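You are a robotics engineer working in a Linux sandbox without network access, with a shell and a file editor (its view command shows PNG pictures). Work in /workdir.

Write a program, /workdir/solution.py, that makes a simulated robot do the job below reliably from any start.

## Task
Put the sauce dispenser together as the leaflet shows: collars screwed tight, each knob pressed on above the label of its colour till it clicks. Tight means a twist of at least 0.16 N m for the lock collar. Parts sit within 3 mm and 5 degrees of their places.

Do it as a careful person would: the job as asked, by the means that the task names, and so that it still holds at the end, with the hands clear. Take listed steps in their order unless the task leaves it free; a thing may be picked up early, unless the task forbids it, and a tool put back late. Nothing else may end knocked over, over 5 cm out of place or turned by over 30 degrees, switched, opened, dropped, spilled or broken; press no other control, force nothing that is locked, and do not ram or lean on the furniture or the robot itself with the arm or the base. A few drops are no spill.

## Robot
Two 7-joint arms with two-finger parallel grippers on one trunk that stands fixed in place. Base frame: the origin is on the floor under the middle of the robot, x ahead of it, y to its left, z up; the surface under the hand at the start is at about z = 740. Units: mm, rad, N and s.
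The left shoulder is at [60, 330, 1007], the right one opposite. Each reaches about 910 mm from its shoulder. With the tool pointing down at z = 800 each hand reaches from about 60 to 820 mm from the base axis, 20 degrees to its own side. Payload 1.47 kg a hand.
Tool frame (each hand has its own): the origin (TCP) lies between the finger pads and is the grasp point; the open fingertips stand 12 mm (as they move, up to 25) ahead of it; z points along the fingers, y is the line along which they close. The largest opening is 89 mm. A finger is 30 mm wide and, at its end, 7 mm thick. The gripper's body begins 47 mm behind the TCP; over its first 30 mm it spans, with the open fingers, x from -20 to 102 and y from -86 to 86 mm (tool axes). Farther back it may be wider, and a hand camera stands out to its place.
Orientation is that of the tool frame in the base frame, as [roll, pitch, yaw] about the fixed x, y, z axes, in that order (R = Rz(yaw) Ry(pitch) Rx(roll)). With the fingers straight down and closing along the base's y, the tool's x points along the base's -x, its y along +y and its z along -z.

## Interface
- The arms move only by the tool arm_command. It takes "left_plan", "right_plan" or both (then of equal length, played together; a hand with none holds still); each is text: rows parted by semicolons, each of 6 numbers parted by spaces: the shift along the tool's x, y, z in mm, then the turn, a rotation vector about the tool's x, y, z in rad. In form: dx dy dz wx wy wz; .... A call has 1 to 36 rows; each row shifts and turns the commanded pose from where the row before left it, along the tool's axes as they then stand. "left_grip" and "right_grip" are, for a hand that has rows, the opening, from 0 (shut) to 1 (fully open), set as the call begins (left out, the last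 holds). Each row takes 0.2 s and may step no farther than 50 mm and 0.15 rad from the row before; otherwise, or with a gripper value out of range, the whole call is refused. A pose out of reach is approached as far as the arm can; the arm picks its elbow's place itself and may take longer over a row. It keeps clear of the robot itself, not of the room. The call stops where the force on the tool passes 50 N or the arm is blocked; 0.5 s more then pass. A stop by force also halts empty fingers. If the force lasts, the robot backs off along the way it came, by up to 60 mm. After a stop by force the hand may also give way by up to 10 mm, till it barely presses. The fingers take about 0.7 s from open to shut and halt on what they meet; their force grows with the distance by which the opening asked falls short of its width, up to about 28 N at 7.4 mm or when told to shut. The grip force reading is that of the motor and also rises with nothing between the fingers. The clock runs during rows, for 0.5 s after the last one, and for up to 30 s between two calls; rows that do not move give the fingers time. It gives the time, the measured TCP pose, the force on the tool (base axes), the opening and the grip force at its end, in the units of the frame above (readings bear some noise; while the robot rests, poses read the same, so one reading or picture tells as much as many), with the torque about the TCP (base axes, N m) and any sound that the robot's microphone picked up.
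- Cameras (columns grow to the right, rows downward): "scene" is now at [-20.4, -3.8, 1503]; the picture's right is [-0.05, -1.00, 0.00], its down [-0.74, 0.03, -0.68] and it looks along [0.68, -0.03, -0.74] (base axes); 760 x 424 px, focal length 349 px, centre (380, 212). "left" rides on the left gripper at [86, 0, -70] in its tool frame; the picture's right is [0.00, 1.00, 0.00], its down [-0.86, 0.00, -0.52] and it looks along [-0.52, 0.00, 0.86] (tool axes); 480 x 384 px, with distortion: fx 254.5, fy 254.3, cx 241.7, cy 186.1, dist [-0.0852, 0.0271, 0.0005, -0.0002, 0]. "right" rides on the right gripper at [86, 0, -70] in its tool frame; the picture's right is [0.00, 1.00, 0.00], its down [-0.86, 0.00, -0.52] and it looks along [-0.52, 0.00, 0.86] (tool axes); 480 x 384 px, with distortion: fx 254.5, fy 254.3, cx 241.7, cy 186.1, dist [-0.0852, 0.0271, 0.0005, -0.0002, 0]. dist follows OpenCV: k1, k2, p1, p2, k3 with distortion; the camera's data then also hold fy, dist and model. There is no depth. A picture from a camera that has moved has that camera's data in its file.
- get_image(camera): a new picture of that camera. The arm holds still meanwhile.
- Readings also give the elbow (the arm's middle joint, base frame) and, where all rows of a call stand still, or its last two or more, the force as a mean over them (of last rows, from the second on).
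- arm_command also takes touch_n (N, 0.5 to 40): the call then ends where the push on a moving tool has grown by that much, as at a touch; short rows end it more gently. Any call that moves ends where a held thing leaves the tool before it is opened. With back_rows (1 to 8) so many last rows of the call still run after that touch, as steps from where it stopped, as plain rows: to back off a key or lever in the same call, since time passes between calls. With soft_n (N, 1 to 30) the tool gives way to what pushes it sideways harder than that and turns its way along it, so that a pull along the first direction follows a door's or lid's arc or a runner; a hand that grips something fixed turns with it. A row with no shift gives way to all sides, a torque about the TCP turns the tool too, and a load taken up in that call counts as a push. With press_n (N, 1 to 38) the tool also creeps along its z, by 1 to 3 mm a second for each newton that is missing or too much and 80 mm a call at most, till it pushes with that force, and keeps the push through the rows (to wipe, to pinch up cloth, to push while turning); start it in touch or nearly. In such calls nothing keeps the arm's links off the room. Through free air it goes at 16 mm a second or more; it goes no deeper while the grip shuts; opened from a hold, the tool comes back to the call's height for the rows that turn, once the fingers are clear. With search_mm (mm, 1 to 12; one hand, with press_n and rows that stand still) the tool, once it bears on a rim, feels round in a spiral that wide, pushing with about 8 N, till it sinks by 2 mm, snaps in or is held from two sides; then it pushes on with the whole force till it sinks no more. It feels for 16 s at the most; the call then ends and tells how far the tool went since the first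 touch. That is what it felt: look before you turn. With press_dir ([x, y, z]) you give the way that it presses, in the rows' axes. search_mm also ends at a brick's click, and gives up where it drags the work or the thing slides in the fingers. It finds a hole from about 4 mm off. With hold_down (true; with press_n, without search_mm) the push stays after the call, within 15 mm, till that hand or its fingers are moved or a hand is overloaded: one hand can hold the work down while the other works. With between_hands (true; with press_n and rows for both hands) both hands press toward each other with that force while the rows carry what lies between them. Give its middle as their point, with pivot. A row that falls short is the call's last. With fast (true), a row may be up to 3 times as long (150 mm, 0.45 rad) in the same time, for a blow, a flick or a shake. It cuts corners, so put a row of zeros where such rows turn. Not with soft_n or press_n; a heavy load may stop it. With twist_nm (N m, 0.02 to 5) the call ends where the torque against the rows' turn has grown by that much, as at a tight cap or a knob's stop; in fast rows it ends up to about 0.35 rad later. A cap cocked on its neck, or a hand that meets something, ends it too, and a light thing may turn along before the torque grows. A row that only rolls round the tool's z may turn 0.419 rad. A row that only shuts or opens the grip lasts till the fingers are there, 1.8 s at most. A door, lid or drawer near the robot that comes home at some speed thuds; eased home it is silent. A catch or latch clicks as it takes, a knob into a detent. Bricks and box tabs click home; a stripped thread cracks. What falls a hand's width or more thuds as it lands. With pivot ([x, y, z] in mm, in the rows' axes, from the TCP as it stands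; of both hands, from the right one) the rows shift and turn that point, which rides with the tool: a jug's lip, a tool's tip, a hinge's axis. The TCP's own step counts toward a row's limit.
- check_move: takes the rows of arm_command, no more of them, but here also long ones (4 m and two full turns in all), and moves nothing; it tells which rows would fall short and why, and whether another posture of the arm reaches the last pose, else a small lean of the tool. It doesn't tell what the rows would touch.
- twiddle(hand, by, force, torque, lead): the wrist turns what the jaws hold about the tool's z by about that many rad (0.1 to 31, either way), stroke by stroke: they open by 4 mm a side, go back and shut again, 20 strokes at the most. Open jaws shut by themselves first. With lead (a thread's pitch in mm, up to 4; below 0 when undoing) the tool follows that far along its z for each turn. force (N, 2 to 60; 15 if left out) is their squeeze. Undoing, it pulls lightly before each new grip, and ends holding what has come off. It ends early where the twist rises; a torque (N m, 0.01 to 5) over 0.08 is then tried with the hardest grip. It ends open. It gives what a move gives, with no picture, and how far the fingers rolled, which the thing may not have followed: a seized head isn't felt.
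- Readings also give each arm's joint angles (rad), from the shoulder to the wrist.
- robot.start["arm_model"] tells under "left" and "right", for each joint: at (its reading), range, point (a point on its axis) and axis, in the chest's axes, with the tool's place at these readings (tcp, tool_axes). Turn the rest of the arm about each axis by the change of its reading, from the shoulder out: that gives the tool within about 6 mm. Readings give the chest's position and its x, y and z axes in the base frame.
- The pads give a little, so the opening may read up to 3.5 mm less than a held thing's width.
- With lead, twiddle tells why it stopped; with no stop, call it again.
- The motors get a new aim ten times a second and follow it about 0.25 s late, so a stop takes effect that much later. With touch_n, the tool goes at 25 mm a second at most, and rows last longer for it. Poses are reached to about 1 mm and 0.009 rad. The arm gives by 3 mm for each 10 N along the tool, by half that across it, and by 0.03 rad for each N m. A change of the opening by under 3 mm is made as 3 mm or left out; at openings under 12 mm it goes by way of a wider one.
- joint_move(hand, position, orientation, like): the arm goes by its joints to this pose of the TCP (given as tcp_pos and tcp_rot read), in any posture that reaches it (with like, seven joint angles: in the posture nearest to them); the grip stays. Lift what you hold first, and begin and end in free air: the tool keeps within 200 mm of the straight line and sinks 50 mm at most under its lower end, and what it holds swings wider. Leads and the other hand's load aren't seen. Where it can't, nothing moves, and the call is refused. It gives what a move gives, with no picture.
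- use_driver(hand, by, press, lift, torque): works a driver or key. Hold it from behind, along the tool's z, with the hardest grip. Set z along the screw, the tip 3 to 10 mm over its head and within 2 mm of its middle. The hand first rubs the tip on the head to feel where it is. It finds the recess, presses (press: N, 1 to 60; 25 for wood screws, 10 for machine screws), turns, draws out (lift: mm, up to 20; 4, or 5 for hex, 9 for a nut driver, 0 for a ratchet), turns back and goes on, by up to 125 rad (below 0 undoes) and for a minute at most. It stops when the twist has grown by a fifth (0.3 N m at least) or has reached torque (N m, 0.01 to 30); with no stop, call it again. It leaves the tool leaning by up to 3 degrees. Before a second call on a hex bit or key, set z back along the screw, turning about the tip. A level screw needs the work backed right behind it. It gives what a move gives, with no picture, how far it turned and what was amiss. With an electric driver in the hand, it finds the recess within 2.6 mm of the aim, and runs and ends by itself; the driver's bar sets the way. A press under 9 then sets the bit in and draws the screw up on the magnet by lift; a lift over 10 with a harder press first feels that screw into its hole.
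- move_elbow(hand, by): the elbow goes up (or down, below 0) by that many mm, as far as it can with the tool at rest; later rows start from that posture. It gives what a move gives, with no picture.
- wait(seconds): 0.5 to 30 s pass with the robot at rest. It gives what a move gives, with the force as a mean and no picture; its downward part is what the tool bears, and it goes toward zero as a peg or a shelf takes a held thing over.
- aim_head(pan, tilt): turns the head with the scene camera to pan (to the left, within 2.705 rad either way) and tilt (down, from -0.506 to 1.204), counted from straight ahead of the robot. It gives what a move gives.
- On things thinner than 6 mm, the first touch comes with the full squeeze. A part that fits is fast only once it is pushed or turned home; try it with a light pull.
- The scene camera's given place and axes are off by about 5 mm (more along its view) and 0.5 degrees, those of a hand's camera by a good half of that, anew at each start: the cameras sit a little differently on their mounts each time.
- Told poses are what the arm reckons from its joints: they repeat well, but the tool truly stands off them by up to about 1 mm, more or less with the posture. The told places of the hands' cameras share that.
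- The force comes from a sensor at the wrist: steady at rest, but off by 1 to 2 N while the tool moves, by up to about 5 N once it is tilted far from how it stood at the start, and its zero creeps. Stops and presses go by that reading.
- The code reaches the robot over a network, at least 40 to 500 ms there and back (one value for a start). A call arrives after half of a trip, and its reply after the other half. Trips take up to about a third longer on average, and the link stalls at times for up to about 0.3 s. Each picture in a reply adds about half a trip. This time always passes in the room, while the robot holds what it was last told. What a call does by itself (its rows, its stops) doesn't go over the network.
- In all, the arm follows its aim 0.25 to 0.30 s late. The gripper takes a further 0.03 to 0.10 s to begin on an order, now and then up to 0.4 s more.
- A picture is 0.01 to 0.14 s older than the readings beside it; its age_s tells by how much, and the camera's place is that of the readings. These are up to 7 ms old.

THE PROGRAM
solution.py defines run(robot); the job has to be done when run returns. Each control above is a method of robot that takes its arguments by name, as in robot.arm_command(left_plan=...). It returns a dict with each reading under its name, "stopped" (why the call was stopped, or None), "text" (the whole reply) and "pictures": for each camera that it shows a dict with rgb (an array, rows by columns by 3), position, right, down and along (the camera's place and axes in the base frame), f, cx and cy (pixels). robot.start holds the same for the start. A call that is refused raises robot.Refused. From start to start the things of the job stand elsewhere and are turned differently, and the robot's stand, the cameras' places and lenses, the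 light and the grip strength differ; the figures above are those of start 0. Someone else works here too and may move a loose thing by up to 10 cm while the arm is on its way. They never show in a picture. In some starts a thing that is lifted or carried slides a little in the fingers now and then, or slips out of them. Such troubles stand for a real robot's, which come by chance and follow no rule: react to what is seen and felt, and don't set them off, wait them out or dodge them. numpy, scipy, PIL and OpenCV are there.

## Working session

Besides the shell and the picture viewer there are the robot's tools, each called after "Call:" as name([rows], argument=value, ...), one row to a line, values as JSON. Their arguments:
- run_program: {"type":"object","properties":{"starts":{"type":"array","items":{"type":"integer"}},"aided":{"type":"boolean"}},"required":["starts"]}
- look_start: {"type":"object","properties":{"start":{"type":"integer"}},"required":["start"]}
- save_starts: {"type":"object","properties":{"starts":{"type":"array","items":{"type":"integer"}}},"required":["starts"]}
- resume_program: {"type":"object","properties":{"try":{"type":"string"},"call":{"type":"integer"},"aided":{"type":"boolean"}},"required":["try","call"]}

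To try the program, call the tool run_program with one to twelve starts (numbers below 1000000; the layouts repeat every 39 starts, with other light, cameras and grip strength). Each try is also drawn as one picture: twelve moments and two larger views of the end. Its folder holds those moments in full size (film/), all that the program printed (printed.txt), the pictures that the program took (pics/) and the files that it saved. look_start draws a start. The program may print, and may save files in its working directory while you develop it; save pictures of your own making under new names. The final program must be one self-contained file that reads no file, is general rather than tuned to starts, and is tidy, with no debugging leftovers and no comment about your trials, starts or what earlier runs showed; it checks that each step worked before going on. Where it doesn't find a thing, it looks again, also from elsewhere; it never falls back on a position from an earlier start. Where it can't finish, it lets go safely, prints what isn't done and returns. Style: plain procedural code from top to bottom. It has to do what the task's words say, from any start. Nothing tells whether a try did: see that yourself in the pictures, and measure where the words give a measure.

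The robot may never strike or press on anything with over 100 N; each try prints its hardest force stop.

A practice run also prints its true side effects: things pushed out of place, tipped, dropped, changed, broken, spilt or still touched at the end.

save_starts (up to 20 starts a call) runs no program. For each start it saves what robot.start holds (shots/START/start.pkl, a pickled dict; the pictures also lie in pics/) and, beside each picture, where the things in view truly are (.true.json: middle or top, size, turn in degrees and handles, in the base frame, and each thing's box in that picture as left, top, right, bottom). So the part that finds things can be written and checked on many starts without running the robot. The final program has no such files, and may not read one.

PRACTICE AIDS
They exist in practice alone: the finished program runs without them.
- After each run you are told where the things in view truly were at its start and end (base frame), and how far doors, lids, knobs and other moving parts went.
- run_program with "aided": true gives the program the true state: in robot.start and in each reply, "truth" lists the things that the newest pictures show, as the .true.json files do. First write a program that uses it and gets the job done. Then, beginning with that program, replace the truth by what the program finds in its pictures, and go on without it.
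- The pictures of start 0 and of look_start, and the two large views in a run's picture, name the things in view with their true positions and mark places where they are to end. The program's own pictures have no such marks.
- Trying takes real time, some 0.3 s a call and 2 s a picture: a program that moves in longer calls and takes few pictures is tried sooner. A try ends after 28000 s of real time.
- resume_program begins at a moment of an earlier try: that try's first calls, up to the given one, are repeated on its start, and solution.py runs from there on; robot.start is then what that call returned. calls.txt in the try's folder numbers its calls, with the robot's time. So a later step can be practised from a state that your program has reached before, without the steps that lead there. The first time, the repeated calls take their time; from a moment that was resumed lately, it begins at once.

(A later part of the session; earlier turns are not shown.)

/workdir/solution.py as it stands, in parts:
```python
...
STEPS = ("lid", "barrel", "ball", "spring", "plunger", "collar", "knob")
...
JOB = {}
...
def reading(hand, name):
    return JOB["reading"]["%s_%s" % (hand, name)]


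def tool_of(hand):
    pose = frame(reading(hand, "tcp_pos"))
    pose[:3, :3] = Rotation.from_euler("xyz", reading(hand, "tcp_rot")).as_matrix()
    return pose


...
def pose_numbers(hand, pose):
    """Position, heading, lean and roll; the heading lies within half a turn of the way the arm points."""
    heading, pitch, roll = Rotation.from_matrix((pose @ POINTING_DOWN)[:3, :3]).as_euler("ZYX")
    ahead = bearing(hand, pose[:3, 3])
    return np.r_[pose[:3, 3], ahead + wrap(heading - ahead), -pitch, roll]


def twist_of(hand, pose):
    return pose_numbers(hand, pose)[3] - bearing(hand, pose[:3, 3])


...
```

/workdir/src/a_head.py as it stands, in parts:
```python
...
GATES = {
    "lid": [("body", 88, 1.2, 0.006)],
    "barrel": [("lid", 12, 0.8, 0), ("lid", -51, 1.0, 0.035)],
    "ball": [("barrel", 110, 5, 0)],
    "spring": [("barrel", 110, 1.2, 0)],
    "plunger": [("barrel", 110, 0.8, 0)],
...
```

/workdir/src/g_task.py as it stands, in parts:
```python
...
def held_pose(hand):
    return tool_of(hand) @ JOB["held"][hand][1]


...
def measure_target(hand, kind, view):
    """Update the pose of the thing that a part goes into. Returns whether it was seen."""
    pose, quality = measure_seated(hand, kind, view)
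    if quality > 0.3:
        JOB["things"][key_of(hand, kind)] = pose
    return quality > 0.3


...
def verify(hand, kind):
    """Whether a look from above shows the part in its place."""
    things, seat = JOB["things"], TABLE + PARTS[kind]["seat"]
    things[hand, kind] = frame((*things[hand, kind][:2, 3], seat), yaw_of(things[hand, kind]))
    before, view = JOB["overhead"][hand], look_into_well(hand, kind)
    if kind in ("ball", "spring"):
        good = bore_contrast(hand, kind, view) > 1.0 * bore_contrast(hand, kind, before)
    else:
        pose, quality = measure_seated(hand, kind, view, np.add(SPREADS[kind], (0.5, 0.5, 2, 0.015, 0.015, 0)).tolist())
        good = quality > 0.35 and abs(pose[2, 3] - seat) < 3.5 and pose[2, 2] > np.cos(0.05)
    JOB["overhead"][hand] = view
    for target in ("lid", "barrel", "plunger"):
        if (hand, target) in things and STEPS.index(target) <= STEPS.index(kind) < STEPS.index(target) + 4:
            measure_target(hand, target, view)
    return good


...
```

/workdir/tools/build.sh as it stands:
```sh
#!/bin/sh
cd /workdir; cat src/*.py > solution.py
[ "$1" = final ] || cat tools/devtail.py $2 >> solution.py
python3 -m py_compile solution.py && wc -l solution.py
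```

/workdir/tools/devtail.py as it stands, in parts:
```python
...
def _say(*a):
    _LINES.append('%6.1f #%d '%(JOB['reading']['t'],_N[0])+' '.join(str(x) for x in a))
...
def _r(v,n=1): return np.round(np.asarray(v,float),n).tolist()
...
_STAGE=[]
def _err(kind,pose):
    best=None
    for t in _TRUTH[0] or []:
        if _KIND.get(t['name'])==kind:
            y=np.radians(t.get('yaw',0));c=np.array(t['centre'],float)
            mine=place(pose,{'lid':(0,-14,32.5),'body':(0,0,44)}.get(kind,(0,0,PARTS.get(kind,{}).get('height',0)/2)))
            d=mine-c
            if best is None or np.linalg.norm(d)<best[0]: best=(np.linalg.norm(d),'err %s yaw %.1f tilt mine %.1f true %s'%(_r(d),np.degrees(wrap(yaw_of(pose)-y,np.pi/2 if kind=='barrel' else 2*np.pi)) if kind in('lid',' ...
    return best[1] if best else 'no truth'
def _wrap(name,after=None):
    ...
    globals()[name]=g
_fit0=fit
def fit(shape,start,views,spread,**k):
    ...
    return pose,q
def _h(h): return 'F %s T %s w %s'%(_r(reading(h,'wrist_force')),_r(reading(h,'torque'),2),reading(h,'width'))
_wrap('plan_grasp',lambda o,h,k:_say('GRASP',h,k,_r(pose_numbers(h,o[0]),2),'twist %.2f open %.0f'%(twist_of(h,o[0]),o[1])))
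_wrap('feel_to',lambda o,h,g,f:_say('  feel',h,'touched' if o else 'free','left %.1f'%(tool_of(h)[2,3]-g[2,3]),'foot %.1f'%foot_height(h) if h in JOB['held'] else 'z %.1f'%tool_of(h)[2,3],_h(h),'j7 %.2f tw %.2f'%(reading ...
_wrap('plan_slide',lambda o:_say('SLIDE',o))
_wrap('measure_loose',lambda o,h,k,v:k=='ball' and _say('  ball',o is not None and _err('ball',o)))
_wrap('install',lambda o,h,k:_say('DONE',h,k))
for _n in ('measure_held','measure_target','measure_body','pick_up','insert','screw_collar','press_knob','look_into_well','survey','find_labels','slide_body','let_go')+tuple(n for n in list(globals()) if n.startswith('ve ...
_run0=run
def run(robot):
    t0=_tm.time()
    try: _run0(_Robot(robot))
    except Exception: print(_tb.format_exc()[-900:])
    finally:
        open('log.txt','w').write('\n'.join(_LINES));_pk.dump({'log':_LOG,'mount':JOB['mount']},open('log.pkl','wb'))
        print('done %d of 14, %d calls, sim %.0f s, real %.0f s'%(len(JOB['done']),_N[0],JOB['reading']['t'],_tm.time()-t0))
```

```bash
cd /workdir; python3 - <<'EOF'
def sub(path,old,new):
    s=open(path).read();assert s.count(old)==1,(path,old,s.count(old));open(path,'w').write(s.replace(old,new))
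def between(path,a,b,new):
    s=open(path).read();i=s.index(a);j=s.index(b,i) if b else len(s);open(path,'w').write(s[:i]+new+s[j:])
G='/workdir/src/g_task.py';D='/workdir/tools/devtail.py'
sub(G,'''    for target in ("lid", "barrel", "plunger"):
        if (hand, target) in things and STEPS.index(target) <= STEPS.index(kind) < STEPS.index(target) + 4:
            measure_target(hand, target, view)
''','''    for following in STEPS[STEPS.index(kind) + 1:][:1]:
        for target in {gate[0] for gate in GATES[following]}:
            measure_target(hand, target, view)
''')
between(D,"_fit0=fit","_run0=run",'''def _h(h): return 'F %s T %s w %s'%(_r(reading(h,'wrist_force')),_r(reading(h,'torque'),2),reading(h,'width'))
_Q=[0]
_fit0=fit
def fit(shape,start,views,spread,**k):
    pose,q=_fit0(shape,start,views,spread,**k);_Q[0]=q
    return pose,q
_wrap('plan_grasp',lambda o,h,k:_say('GRASP',h,k,_r(pose_numbers(h,o[0]),2),'tw %.2f open %.0f'%(twist_of(h,o[0]),o[1])))
_wrap('feel_down',lambda o,h,*a:_say('  feel','touched' if o else 'free','foot %s'%_r(held_pose(h)[:3,3]) if h in JOB['held'] else 'z %.1f'%tool_of(h)[2,3],_h(h)))
_wrap('plan_slide',lambda o:_say('SLIDE',o))
_wrap('measure_loose',lambda o,h,k,v:_say('  loose',k,'q %.2f'%_Q[0],_err(k,o)))
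_wrap('measure_held',lambda o,h,v,s:_say('  held',JOB['held'][h][0],'q %.2f'%_Q[0],_err(JOB['held'][h][0],held_pose(h))))
_wrap('measure_seated',lambda o,h,k,*a:_say('  seated',k,'q %.2f'%o[1],_r(o[0][:3,3]),_err(k,o[0])) if _STAGE[-1][0]!='bore_contrast' else 0)
_wrap('measure_body',lambda o,h:_say('  body q %.2f'%_Q[0],_err('body',JOB['things']['','body'])))
_wrap('bore_contrast',lambda o,h,k,v:_say('  bore',k,'%.3f'%o))
_wrap('screw_collar',lambda o,h:_say('  screwed',o))
_wrap('tighten',lambda o,h:_say('  tighten',o,_h(h)))
_wrap('verify',lambda o,h,k:_say('  verify',o))
_wrap('install',lambda o,h,k:_say('DONE',h,k))
for _n in ('measure_target','pick_up','insert','press_knob','look_into_well','search_for','find_labels','slide_body','let_go','set_down','pass_gate','approach'): _wrap(_n)
''')
sub(D,"""return best[1] if best else 'no truth'""","""return best[1] if best else ''""")
sub(D,"""'err %s yaw %.1f tilt mine %.1f true %s'""","""'err %s yaw %.1f tilt %.1f/%s'""")
EOF
tools/build.sh; python3 -m pyflakes solution.py 2>/dev/null | head
```

```text
1553 solution.py
```

Call:
run_program(starts=[2,1,0,10], aided=true)

```text
start 2: the program ran to its end; ended at 75 s after 37 calls; force stops 0; side effects: none; picture: runs/016_start2/film.png
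truly, at the start (base frame, mm): sauce dispenser middle [554.0, -80.0, 784.0], turned -94.0 degrees; spout lid middle [661.0, 218.0, 777.0], turned -90.0 degrees; pump barrel middle [710.0, 105.0, 799.0], turned -90.0 degrees; valve ball middle [412.0, 222.0, 748.0], turned -103.0 degrees; pump spring middle [510.0, 113.0, 764.0], turned -116.0 degrees; pump plunger middle [600.0, 125.0, 791.0], turned -88.0 degrees; spout lid middle [661.0, -378.0, 777.0], turned -90.0 degrees; pump barrel middle [710.0, -265.0, 799.0], turned -90.0 degrees; valve ball middle [508.0, -420.0, 752.0], turned -47.0 degrees; pump spring middle [546.0, -253.0, 764.0], turned 100.0 degrees; pump plunger middle [635.0, -265.0, 791.0], turned -90.0 degrees; lock collar middle [519.0, 182.0, 752.0], turned 173.0 degrees; red pump knob middle [516.0, 326.0, 751.0], turned -127.0 degrees; lock collar middle [508.0, -309.0, 752.0], turned 42.0 degrees; yellow pump knob middle [436.0, -361.0, 751.0], turned 76.0 degrees; second pump tray middle [620.0, -335.0, 753.0], turned -90.0 degrees
truly, at the end (base frame, mm): sauce dispenser middle [554.0, -80.0, 784.0], turned -94.0 degrees; spout lid middle [640.0, 217.0, 777.0], turned -90.0 degrees; pump barrel middle [710.0, 105.0, 799.0], turned -90.0 degrees; valve ball middle [412.0, 222.0, 748.0], turned -103.0 degrees; pump spring middle [510.0, 113.0, 764.0], turned -116.0 degrees; pump plunger middle [600.0, 125.0, 791.0], turned -88.0 degrees; spout lid middle [661.0, -378.0, 777.0], turned -90.0 degrees; pump barrel middle [710.0, -265.0, 799.0], turned -90.0 degrees; valve ball middle [508.0, -420.0, 752.0], turned -47.0 degrees; pump spring middle [546.0, -253.0, 764.0], turned 100.0 degrees; pump plunger middle [635.0, -265.0, 791.0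], turned -90.0 degrees; lock collar middle [519.0, 182.0, 752.0], turned 173.0 degrees; red pump knob middle [516.0, 326.0, 751.0], turned -127.0 degrees; lock collar middle [508.0, -309.0, 752.0], turned 42.0 degrees; yellow pump knob middle [436.0, -361.0, 751.0], turned 76.0 degrees; cane basket middle [545.0, -578.0, 760.0], turned -90.0 degrees
left lid: the left arm did not get where it was sent: stopped in row 4 (left hand): the held thing left the tool; the commanded pose is now the measured one
Not finished: the lid slipped out of the fingers
done 0 of 14, 37 calls, sim 75 s, real 150 s

start 1: the program ran to its end; ended at 577 s after 345 calls; force stops 0; side effects: none; picture: runs/016_start1/film.png
truly, at the start (base frame, mm): sauce dispenser middle [532.0, -30.0, 784.0], turned -142.0 degrees; spout lid middle [667.0, 270.0, 777.0], turned -91.0 degrees; pump barrel middle [714.0, 156.0, 799.0], turned -91.0 degrees; valve ball middle [559.0, 282.0, 752.0], turned -112.0 degrees; pump spring middle [591.0, 153.0, 764.0], turned 138.0 degrees; pump plunger middle [639.0, 158.0, 791.0], turned -91.0 degrees; spout lid middle [661.0, -328.0, 777.0], turned -90.0 degrees; pump barrel middle [710.0, -215.0, 799.0], turned -90.0 degrees; valve ball middle [443.0, -264.0, 748.0], turned -43.0 degrees; pump spring middle [581.0, -194.0, 764.0], turned -68.0 degrees; pump plunger middle [635.0, -215.0, 791.0], turned -90.0 degrees; lock collar middle [452.0, 396.0, 748.0], turned -123.0 degrees; red pump knob middle [398.0, 266.0, 751.0], turned 177.0 degrees; lock collar middle [439.0, -370.0, 748.0], turned 92.0 degrees; yellow pump knob middle [541.0, -278.0, 755.0], turned 176.0 degrees; second pump tray middle [620.0, -285.0, 753.0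], turned -90.0 degrees
truly, at the end (base frame, mm): sauce dispenser middle [532.0, -30.0, 784.0], turned -142.0 degrees; spout lid middle [567.0, 14.0, 863.0], turned -125.0 degrees; pump barrel middle [578.0, 4.0, 821.0], turned -35.0 degrees; pump plunger middle [579.0, 6.0, 884.0], turned -110.0 degrees; spout lid middle [476.0, -54.0, 854.0], turned -143.0 degrees; pump barrel middle [485.0, -65.0, 812.0], turned -141.0 degrees; pump plunger middle [485.0, -65.0, 874.0], turned -68.0 degrees; lock collar middle [579.0, 6.0, 873.0], turned -75.0 degrees; red pump knob middle [580.0, 8.0, 933.0], turned 161.0 degrees; lock collar middle [485.0, -65.0, 864.0], turned 123.0 degrees; yellow pump knob middle [541.0, -278.0, 755.0], turned 176.0 degrees; cane basket middle [545.0, -528.0, 760.0], turned -90.0 degrees; red napkin middle [573.0, -545.0, 765.0], its own corners [[520.0, -453.0, 746.0], [520.0, -598.0, 747.0], [600.0, -637.0, 789.0], [634.0, -457.0, 746.0]], 35% lying open; teal t-shirt middle [708.0, 459.0, 788.0], its own corners (two of the hem, then the upper outer ends) [[716.0, 365.0, 748.0], [689.0, 469.0, 746.0], [837.0, 378.0, 756.0], [648.0, 390.0, 745.0]], the middle of its top edge [740.0, 569.0, 749.0], 12% lying open; second pump tray middle [620.0, -285.0, 753.0], turned -90.0 degrees; laundry basket middle [730.0, 467.0, 782.0], turned -90.0 degrees
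left knob: the left arm did not get where it was sent: out of reach
left knob: the knob finds nothing to rest on
Not finished: the left arm did not get where it was sent: stopped in row 9 (left hand): the held thing left the tool; the commanded pose is now the measured one
done 12 of 14, 345 calls, sim 577 s, real 1245 s

start 0: the program ran to its end; ended at 116 s after 47 calls; force stops 0; side effects: none; picture: runs/016_start0/film.png
truly, at the start (base frame, mm): sauce dispenser middle [669.0, -13.0, 784.0], turned 175.0 degrees; spout lid middle [761.0, 268.0, 777.0], turned -90.0 degrees; pump barrel middle [810.0, 155.0, 799.0], turned -90.0 degrees; valve ball middle [572.0, 223.0, 748.0], turned -10.0 degrees; pump spring middle [623.0, 100.0, 760.0], turned -37.0 degrees; pump plunger middle [575.0, 103.0, 787.0], turned 162.0 degrees; spout lid middle [761.0, -328.0, 777.0], turned -90.0 degrees; pump barrel middle [810.0, -215.0, 799.0], turned -90.0 degrees; valve ball middle [595.0, -274.0, 752.0], turned -73.0 degrees; pump spring middle [626.0, -201.0, 764.0], turned 153.0 degrees; pump plunger middle [735.0, -215.0, 791.0], turned -90.0 degrees; lock collar middle [660.0, 240.0, 752.0], turned -90.0 degrees; red pump knob middle [566.0, 379.0, 751.0], turned -132.0 degrees; lock collar middle [660.0, -300.0, 752.0], turned -90.0 degrees; yellow pump knob middle [601.0, -349.0, 755.0], turned 151.0 degrees; second pump tray middle [720.0, -285.0, 753.0], turned -90.0 degrees
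truly, at the end (base frame, mm): sauce dispenser middle [557.0, -37.0, 784.0], turned 177.0 degrees; spout lid middle [761.0, 268.0, 777.0], turned -90.0 degrees; pump barrel middle [810.0, 155.0, 799.0], turned -90.0 degrees; valve ball middle [572.0, 223.0, 748.0], turned -10.0 degrees; pump spring middle [623.0, 100.0, 760.0], turned -37.0 degrees; pump plunger middle [575.0, 103.0, 787.0], turned 162.0 degrees; spout lid middle [761.0, -328.0, 777.0], turned -90.0 degrees; pump barrel middle [810.0, -215.0, 799.0], turned -90.0 degrees; pump spring middle [626.0, -201.0, 764.0], turned 153.0 degrees; pump plunger middle [735.0, -215.0, 791.0], turned -90.0 degrees; lock collar middle [660.0, 240.0, 752.0], turned -90.0 degrees; red pump knob middle [566.0, 379.0, 751.0], turned -132.0 degrees; lock collar middle [660.0, -300.0, 752.0], turned -90.0 degrees; yellow pump knob middle [601.0, -349.0, 755.0], turned 151.0 degrees; cane basket middle [645.0, -528.0, 760.0], turned -90.0 degrees; red napkin middle [673.0, -545.0, 765.0], its own corners [[620.0, -453.0, 746.0], [620.0, -598.0, 747.0], [700.0, -638.0, 789.0], [734.0, -457.0, 746.0]], 35% lying open
Not finished: the right arm did not get where it was sent: out of reach
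done 0 of 14, 47 calls, sim 116 s, real 210 s

start 10: the program ran to its end; ended at 74 s after 31 calls; force stops 0; side effects: none; picture: runs/016_start10/film.png
truly, at the start (base frame, mm): sauce dispenser middle [605.0, -147.0, 784.0], turned 1.0 degrees; spout lid middle [711.0, 168.0, 777.0], turned -90.0 degrees; pump barrel middle [760.0, 55.0, 799.0], turned -90.0 degrees; valve ball middle [540.0, 223.0, 752.0], turned -103.0 degrees; pump spring middle [549.0, 34.0, 764.0], turned 172.0 degrees; pump plunger middle [685.0, 55.0, 791.0], turned -90.0 degrees; spout lid middle [711.0, -428.0, 777.0], turned -90.0 degrees; pump barrel middle [760.0, -315.0, 799.0], turned -90.0 degrees; valve ball middle [558.0, -396.0, 752.0], turned -18.0 degrees; pump spring middle [567.0, -291.0, 764.0], turned -122.0 degrees; pump plunger middle [705.0, -337.0, 791.0], turned -67.0 degrees; lock collar middle [610.0, 198.0, 752.0], turned -17.0 degrees; red pump knob middle [474.0, 185.0, 751.0], turned -1.0 degrees; lock collar middle [610.0, -400.0, 752.0], turned -90.0 degrees; yellow pump knob middle [488.0, -372.0, 751.0], turned 114.0 degrees; second pump tray middle [670.0, -385.0, 753.0], turned -90.0 degrees
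truly, at the end (base frame, mm): sauce dispenser middle [587.0, -127.0, 784.0], turned 0.0 degrees; spout lid middle [711.0, 168.0, 777.0], turned -90.0 degrees; pump barrel middle [760.0, 55.0, 799.0], turned -90.0 degrees; valve ball middle [540.0, 223.0, 752.0], turned -103.0 degrees; pump spring middle [549.0, 34.0, 764.0], turned 172.0 degrees; pump plunger middle [685.0, 55.0, 791.0], turned -90.0 degrees; spout lid middle [711.0, -428.0, 777.0], turned -90.0 degrees; pump barrel middle [760.0, -315.0, 799.0], turned -90.0 degrees; valve ball middle [558.0, -396.0, 752.0], turned -18.0 degrees; pump spring middle [567.0, -291.0, 764.0], turned -122.0 degrees; pump plunger middle [705.0, -337.0, 791.0], turned -67.0 degrees; lock collar middle [610.0, 198.0, 752.0], turned -17.0 degrees; red pump knob middle [474.0, 185.0, 751.0], turned -1.0 degrees; lock collar middle [610.0, -400.0, 752.0], turned -90.0 degrees; yellow pump knob middle [488.0, -372.0, 751.0], turned 114.0 degrees; cane basket middle [595.0, -628.0, 760.0], turned -90.0 degrees
Not finished: the right arm did not get where it was sent: out of reach
done 0 of 14, 31 calls, sim 74 s, real 140 s
```

```bash
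cd /workdir; ls; ls runs | tail -20; wc -l src/*.py tools/*.py
```

```text
__pycache__
pics
runs
shots
solution.py
src
start0
tools
013_start15
013_start18
013_start21
013_start24
013_start25
013_start29
013_start33
013_start37
013_start38
013_start4
014_start1
014_start2
014_start4
015_start1
015_start2
015_start4
016_start0
016_start1
016_start10
016_start2
    43 src/a_head.py
    59 src/b_geom.py
   105 src/c_models.py
   140 src/d_see.py
   288 src/e_find.py
   232 src/f_move.py
   613 src/g_task.py
    61 tools/base0.py
    52 tools/bundle.py
    16 tools/bundle_all.py
    23 tools/cam.py
    24 tools/det.py
    54 tools/dev.py
    73 tools/devtail.py
    57 tools/dims.py
    63 tools/dims2.py
    23 tools/fingers.py
    10 tools/lay.py
    22 tools/lg.py
    19 tools/mont.py
    42 tools/survey0.py
     8 tools/sv.py
  2027 total
```

```bash
cd /workdir; cat src/a_head.py src/b_geom.py src/c_models.py
```

```text
"""Assemble the two-well sauce dispenser as its leaflet shows.

Each arm builds the pump whose knob lies on its side. Parts are found and measured by matching the outlines of
simple solid models to the hand cameras' pictures. Units are mm, rad and N; poses are 4 x 4 matrices.
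"""
import cv2
import numpy as np
from scipy.spatial.transform import Rotation

SIDE = {"left": 1, "right": -1}
TABLE = 740.0
STEPS = ("lid", "barrel", "ball", "spring", "plunger", "collar", "knob")

# width: the opening that the jaws read on the part. tips: heights over its foot at which the fingertips may be.
# seat: the height of its foot over the table when it is in place. rest: that height when the hand lets go of it.
PARTS = {
    "lid": {"width": 11.9, "height": 65, "tips": (26,), "seat": 80, "rest": 80},
    "barrel": {"width": 32.8, "height": 110, "tips": (90, 93), "seat": 17, "rest": 17},
    "ball": {"width": 15.5, "height": 16, "tips": (2, 4, 5.5), "seat": 25, "rest": 129},
    "spring": {"width": 23.8, "height": 40, "tips": (22, 26), "seat": 47, "rest": 109},
    "plunger": {"width": 11.9, "height": 95, "tips": (62, 68), "seat": 87, "rest": 87},
    "collar": {"width": 43.5, "height": 17, "tips": (2, 5, 7.5), "seat": 115, "rest": 121},
    "knob": {"width": 35.6, "height": 23, "tips": (3, 6, 8), "seat": 172, "rest": 174},
}

# The narrow places that each part passes on its way down: the thing that it meets there, how high the part's foot
# then is over that thing's foot, the play to each side, and the step by which a part that sticks there is turned.
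GATES = {
    "lid": [("body", 88, 1.2, 0.006)],
    "barrel": [("lid", 12, 0.8, 0), ("lid", -51, 1.0, 0.035)],
    "ball": [("barrel", 110, 5, 0)],
    "spring": [("barrel", 110, 1.2, 0)],
    "plunger": [("barrel", 110, 0.8, 0)],
    "collar": [("plunger", 95, 1.2, 0), ("barrel", 110, 0.7, 0)],
    "knob": [("plunger", 95, 0.9, 0)],
}

# What is known at the moment: the robot, its last reading, the cameras' mounts and where the things are.
JOB = {}


class Trouble(Exception):
    """A step did not go as planned."""


# ---------------------------------------------------------------- geometry

def frame(position, yaw=0.0):
    pose = np.eye(4)
    pose[:3, :3] = Rotation.from_euler("z", yaw).as_matrix()
    pose[:3, 3] = position
    return pose


def motion(step):
    """The pose of a shift (first three numbers) and a rotation vector (last three)."""
    pose = np.eye(4)
    pose[:3, :3] = Rotation.from_rotvec(step[3:]).as_matrix()
    pose[:3, 3] = step[:3]
    return pose


def step_between(a, b):
    change = np.linalg.inv(a) @ b
    return np.r_[change[:3, 3], Rotation.from_matrix(change[:3, :3]).as_rotvec()]


def place(pose, points):
    return np.asarray(points, float) @ pose[:3, :3].T + pose[:3, 3]


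def unit(vectors):
    return vectors / (np.linalg.norm(vectors, axis=-1, keepdims=True) + 1e-9)


def yaw_of(pose):
    return np.arctan2(pose[1, 0], pose[0, 0])


def wrap(angle, period=2 * np.pi):
    return (angle + period / 2) % period - period / 2


def distance_to(solids, points):
    """Signed distance to the nearest of some cylinders (r, z0, z1) and boxes (x0, x1, y0, y1, z0, z1)."""
    x, y, z = np.moveaxis(points, -1, 0)
    nearest = np.full(x.shape, 1e3)
    for solid in solids:
        if len(solid) == 3:
            gaps = [np.hypot(x, y) - solid[0]]
        else:
            gaps = [np.maximum(solid[0] - x, x - solid[1]), np.maximum(solid[2] - y, y - solid[3])]
        gaps = np.array(gaps + [np.maximum(solid[-2] - z, z - solid[-1])])
        outside = np.sqrt((np.maximum(gaps, 0) ** 2).sum(0))
        nearest = np.minimum(nearest, outside + np.minimum(gaps.max(0), 0))
    return nearest


def box_points(box, spacing=1e3):
    """Points all over a box; with no spacing, its corners."""
    axes = [np.linspace(a, b, 1 + int(np.ceil(abs(b - a) / spacing))) for a, b in np.reshape(box, (3, 2))]
    return np.stack(np.meshgrid(*axes), -1).reshape(-1, 3)


# ---------------------------------------------------------------- models
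# An edge is a list of rows: point, tangent, thickness. With a thickness it is the middle line of a round rod of
# that radius, and shows as the two sides of the rod. Every part has its origin under its foot and z up.

def ring(radius, z, thickness=0.0, spacing=1.5):
    a = np.linspace(0, 2 * np.pi, max(16, int(2 * np.pi * radius / spacing)), endpoint=False)
    flat = np.zeros_like(a)
    return np.c_[radius * np.cos(a), radius * np.sin(a), flat + z, -np.sin(a), np.cos(a), flat, flat + thickness]


def line(a, b, thickness=0.0, spacing=2.0):
    a, b = np.array(a, float), np.array(b, float)
    count = max(2, int(np.linalg.norm(b - a) / spacing))
    points = a + (b - a) * ((np.arange(count) + 0.5) / count)[:, None]
    return np.c_[points, np.tile(np.r_[unit(b - a), thickness], (count, 1))]


def rectangle(x0, x1, y0, y1, z, corner=1.0, thickness=0.0, spacing=2.0):
    sides = [line((x0 + corner, y, z), (x1 - corner, y, z), thickness, spacing) for y in (y0, y1)]
    ends = [line((x, y0 + corner, z), (x, y1 - corner, z), thickness, spacing) for x in (x0, x1)]
    return np.vstack(sides + ends)


def rod(radius, z0, z1, spacing=2.0):
    return line((0, 0, z0), (0, 0, z1), radius, spacing)


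def model(edges, solids):
    return {"edges": np.vstack(edges), "solids": solids}


MODELS = {
    "body": model([rectangle(3.1, 118.4, -67.7, 67.7, 86.2, 12, 1.5, 4),
                   rectangle(-118.4, -3.1, -67.7, 67.7, 86.2, 12, 1.5, 4)], [(-120, 120, -70, 70, 0, 84)]),
    "tray": model([rectangle(-109.4, 109.4, -139.4, 139.4, 8.5, 14, 0, 5)], []),
    "lid": model([rectangle(-58, 58, -70, 70, 12, 3, 0, 3), ring(17, 12),
                  rectangle(21.5, 25.5, -20, 20, 24), rectangle(-25.5, -21.5, -20, 20, 24),
                  line((0, -52, 15), (0, -52, 46), 5.8)],
                 [(-58, 58, -70, 70, 0, 12), (21.5, 25.5, -20, 20, 12, 24), (-25.5, -21.5, -20, 20, 12, 24)]),
    "barrel": model([ring(16.8, 110), ring(13.5, 110), rod(16.75, 84, 108), rod(16.75, 2, 72), ring(16.75, 0),
                     rectangle(-20.3, 20.3, -20.3, 20.3, 82, spacing=1), rectangle(-20.3, 20.3, -20.3, 20.3, 75)],
                    [(16.6, 0, 110), (-20.3, 20.3, -20.3, 20.3, 75, 82)]),
    "ball": model([ring(0, 8, 7.8)], []),
    "spring": model([ring(10.9, 38.5, 1.1), ring(10.9, 1.5, 1.1), rod(12, 2, 38)], [(10, 0, 38)]),
    "plunger": model([ring(12.75, 0), ring(12.75, 13), rod(12.75, 0, 13), rod(5.95, 14, 92), ring(4.85, 95, spacing=1)],
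                     [(12.75, 0, 13), (5.9, 13, 92)]),
    "collar": model([ring(22.1, 0.3), ring(22.1, 17), rod(22.1, 0, 17), ring(6.9, 17)], [(22.1, 0.3, 17)]),
    "knob": model([ring(17.8, 0), rod(17.8, 0, 17), ring(12.5, 17, 5.3)], [(17.8, 0, 17), (12.5, 17, 22.3)]),
    "spout": model([line((0, -52, 12), (0, -52, 48), 5.5), line((0, -62, 58.5), (0, -86, 58.5), 5.5),
                    line((0, -62, 58.5), (0, -86, 58.5), 3.4)], []),
    "stem": model([rod(5.95, 48, 92), ring(4.85, 95, spacing=1)], [(5.9, 13, 92)]),
}

# What the hand has to keep clear of, where that is more than the model's solids.
HULLS = {
    "body": [(-121, 121, -71, 71, 0, 88)],
    "tray": [(-110, -105, -140, 140, 0, 9), (105, 110, -140, 140, 0, 9),
             (-110, 110, -140, -135, 0, 9), (-110, 110, 135, 140, 0, 9)],
    "lid": MODELS["lid"]["solids"] + [(-6, 6, -98, -46, 0, 65)],
    "barrel": [(17, 0, 110), (-20, 20, -20, 20, 0, 82)],
    "ball": [(8, 0, 16)],
    "spring": [(12, 0, 40)],
    "knob": [(18, 0, 23)],
}
TRAY_FLOOR = 4.0
# The holder rings on a tray: how far inward and how far ahead of its middle, radius and height.
HOLDERS = {"barrel": (71, 90, 21, 26), "plunger": (71, 15, 17, 14), "ball": (30, -105, 8, 8)}


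def fingertip(width):
    """How far the fingertips stand ahead of the TCP at an opening."""
    return np.sqrt(55 ** 2 - (width / 2 - 9) ** 2) - 30.04


def hand_boxes(width):
    """The gripper as boxes in the tool frame: first the fingers, then links, body, camera and wrist."""
    half, tip = width / 2, fingertip(width)
    elbow_y, elbow_z = np.interp(width, (0, 26, 53, 89), (52, 66, 76, 89)), tip - 59 - 0.15 * width
    finger = [(-16, 16, half, half + 7, tip - 43, tip), (-8, 8, half + 7, half + 13, tip - 45, tip - 10)]
    links = [(-15, 15, half + 6, half + 24, tip - 65, tip - 36), (-9, 9, half + 20, elbow_y, -75, elbow_z + 6)]
    mirrored = [(x0, x1, -y1, -y0, z0, z1) for x0, x1, y0, y1, z0, z1 in finger + links]
    rest = [(-24, 24, -55, 55, -80, -47), (-40, 40, -52, 52, -170, -80), (40, 113, -18, 18, -105, -62)]
    return finger + mirrored[:2] + links + mirrored[2:] + rest


def hand_points(width):
    boxes = hand_boxes(width)
    return [np.vstack([box_points(box, spacing) for box in part])
            for part, spacing in ((boxes[:4], 7), (boxes[4:], 15))]


FINGER_EDGES = [((14.3, 2.5, -0.6), (14.3, 6.0, -0.6)), ((11, 0.2, -2.2), (-11, 0.2, -2.2)),
                ((-14.2, 0.2, -5), (-14.2, 0.2, -34)), ((16.1, 7.1, -3), (16.1, 7.1, -9)),
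                ((8.1, 14.1, -14), (8.1, 14.1, -29)), ((-15.2, 3.5, -41), (-15.2, 6, -41))]


def finger_model(width):
    edges = []
    for side in (1, -1):
        for ends in FINGER_EDGES:
            a, b = (np.array(ends) + (0, width / 2, fingertip(width))) * (1, side, 1)
            edges.append(line(a, b, spacing=1.0))
    return model(edges, [])
```

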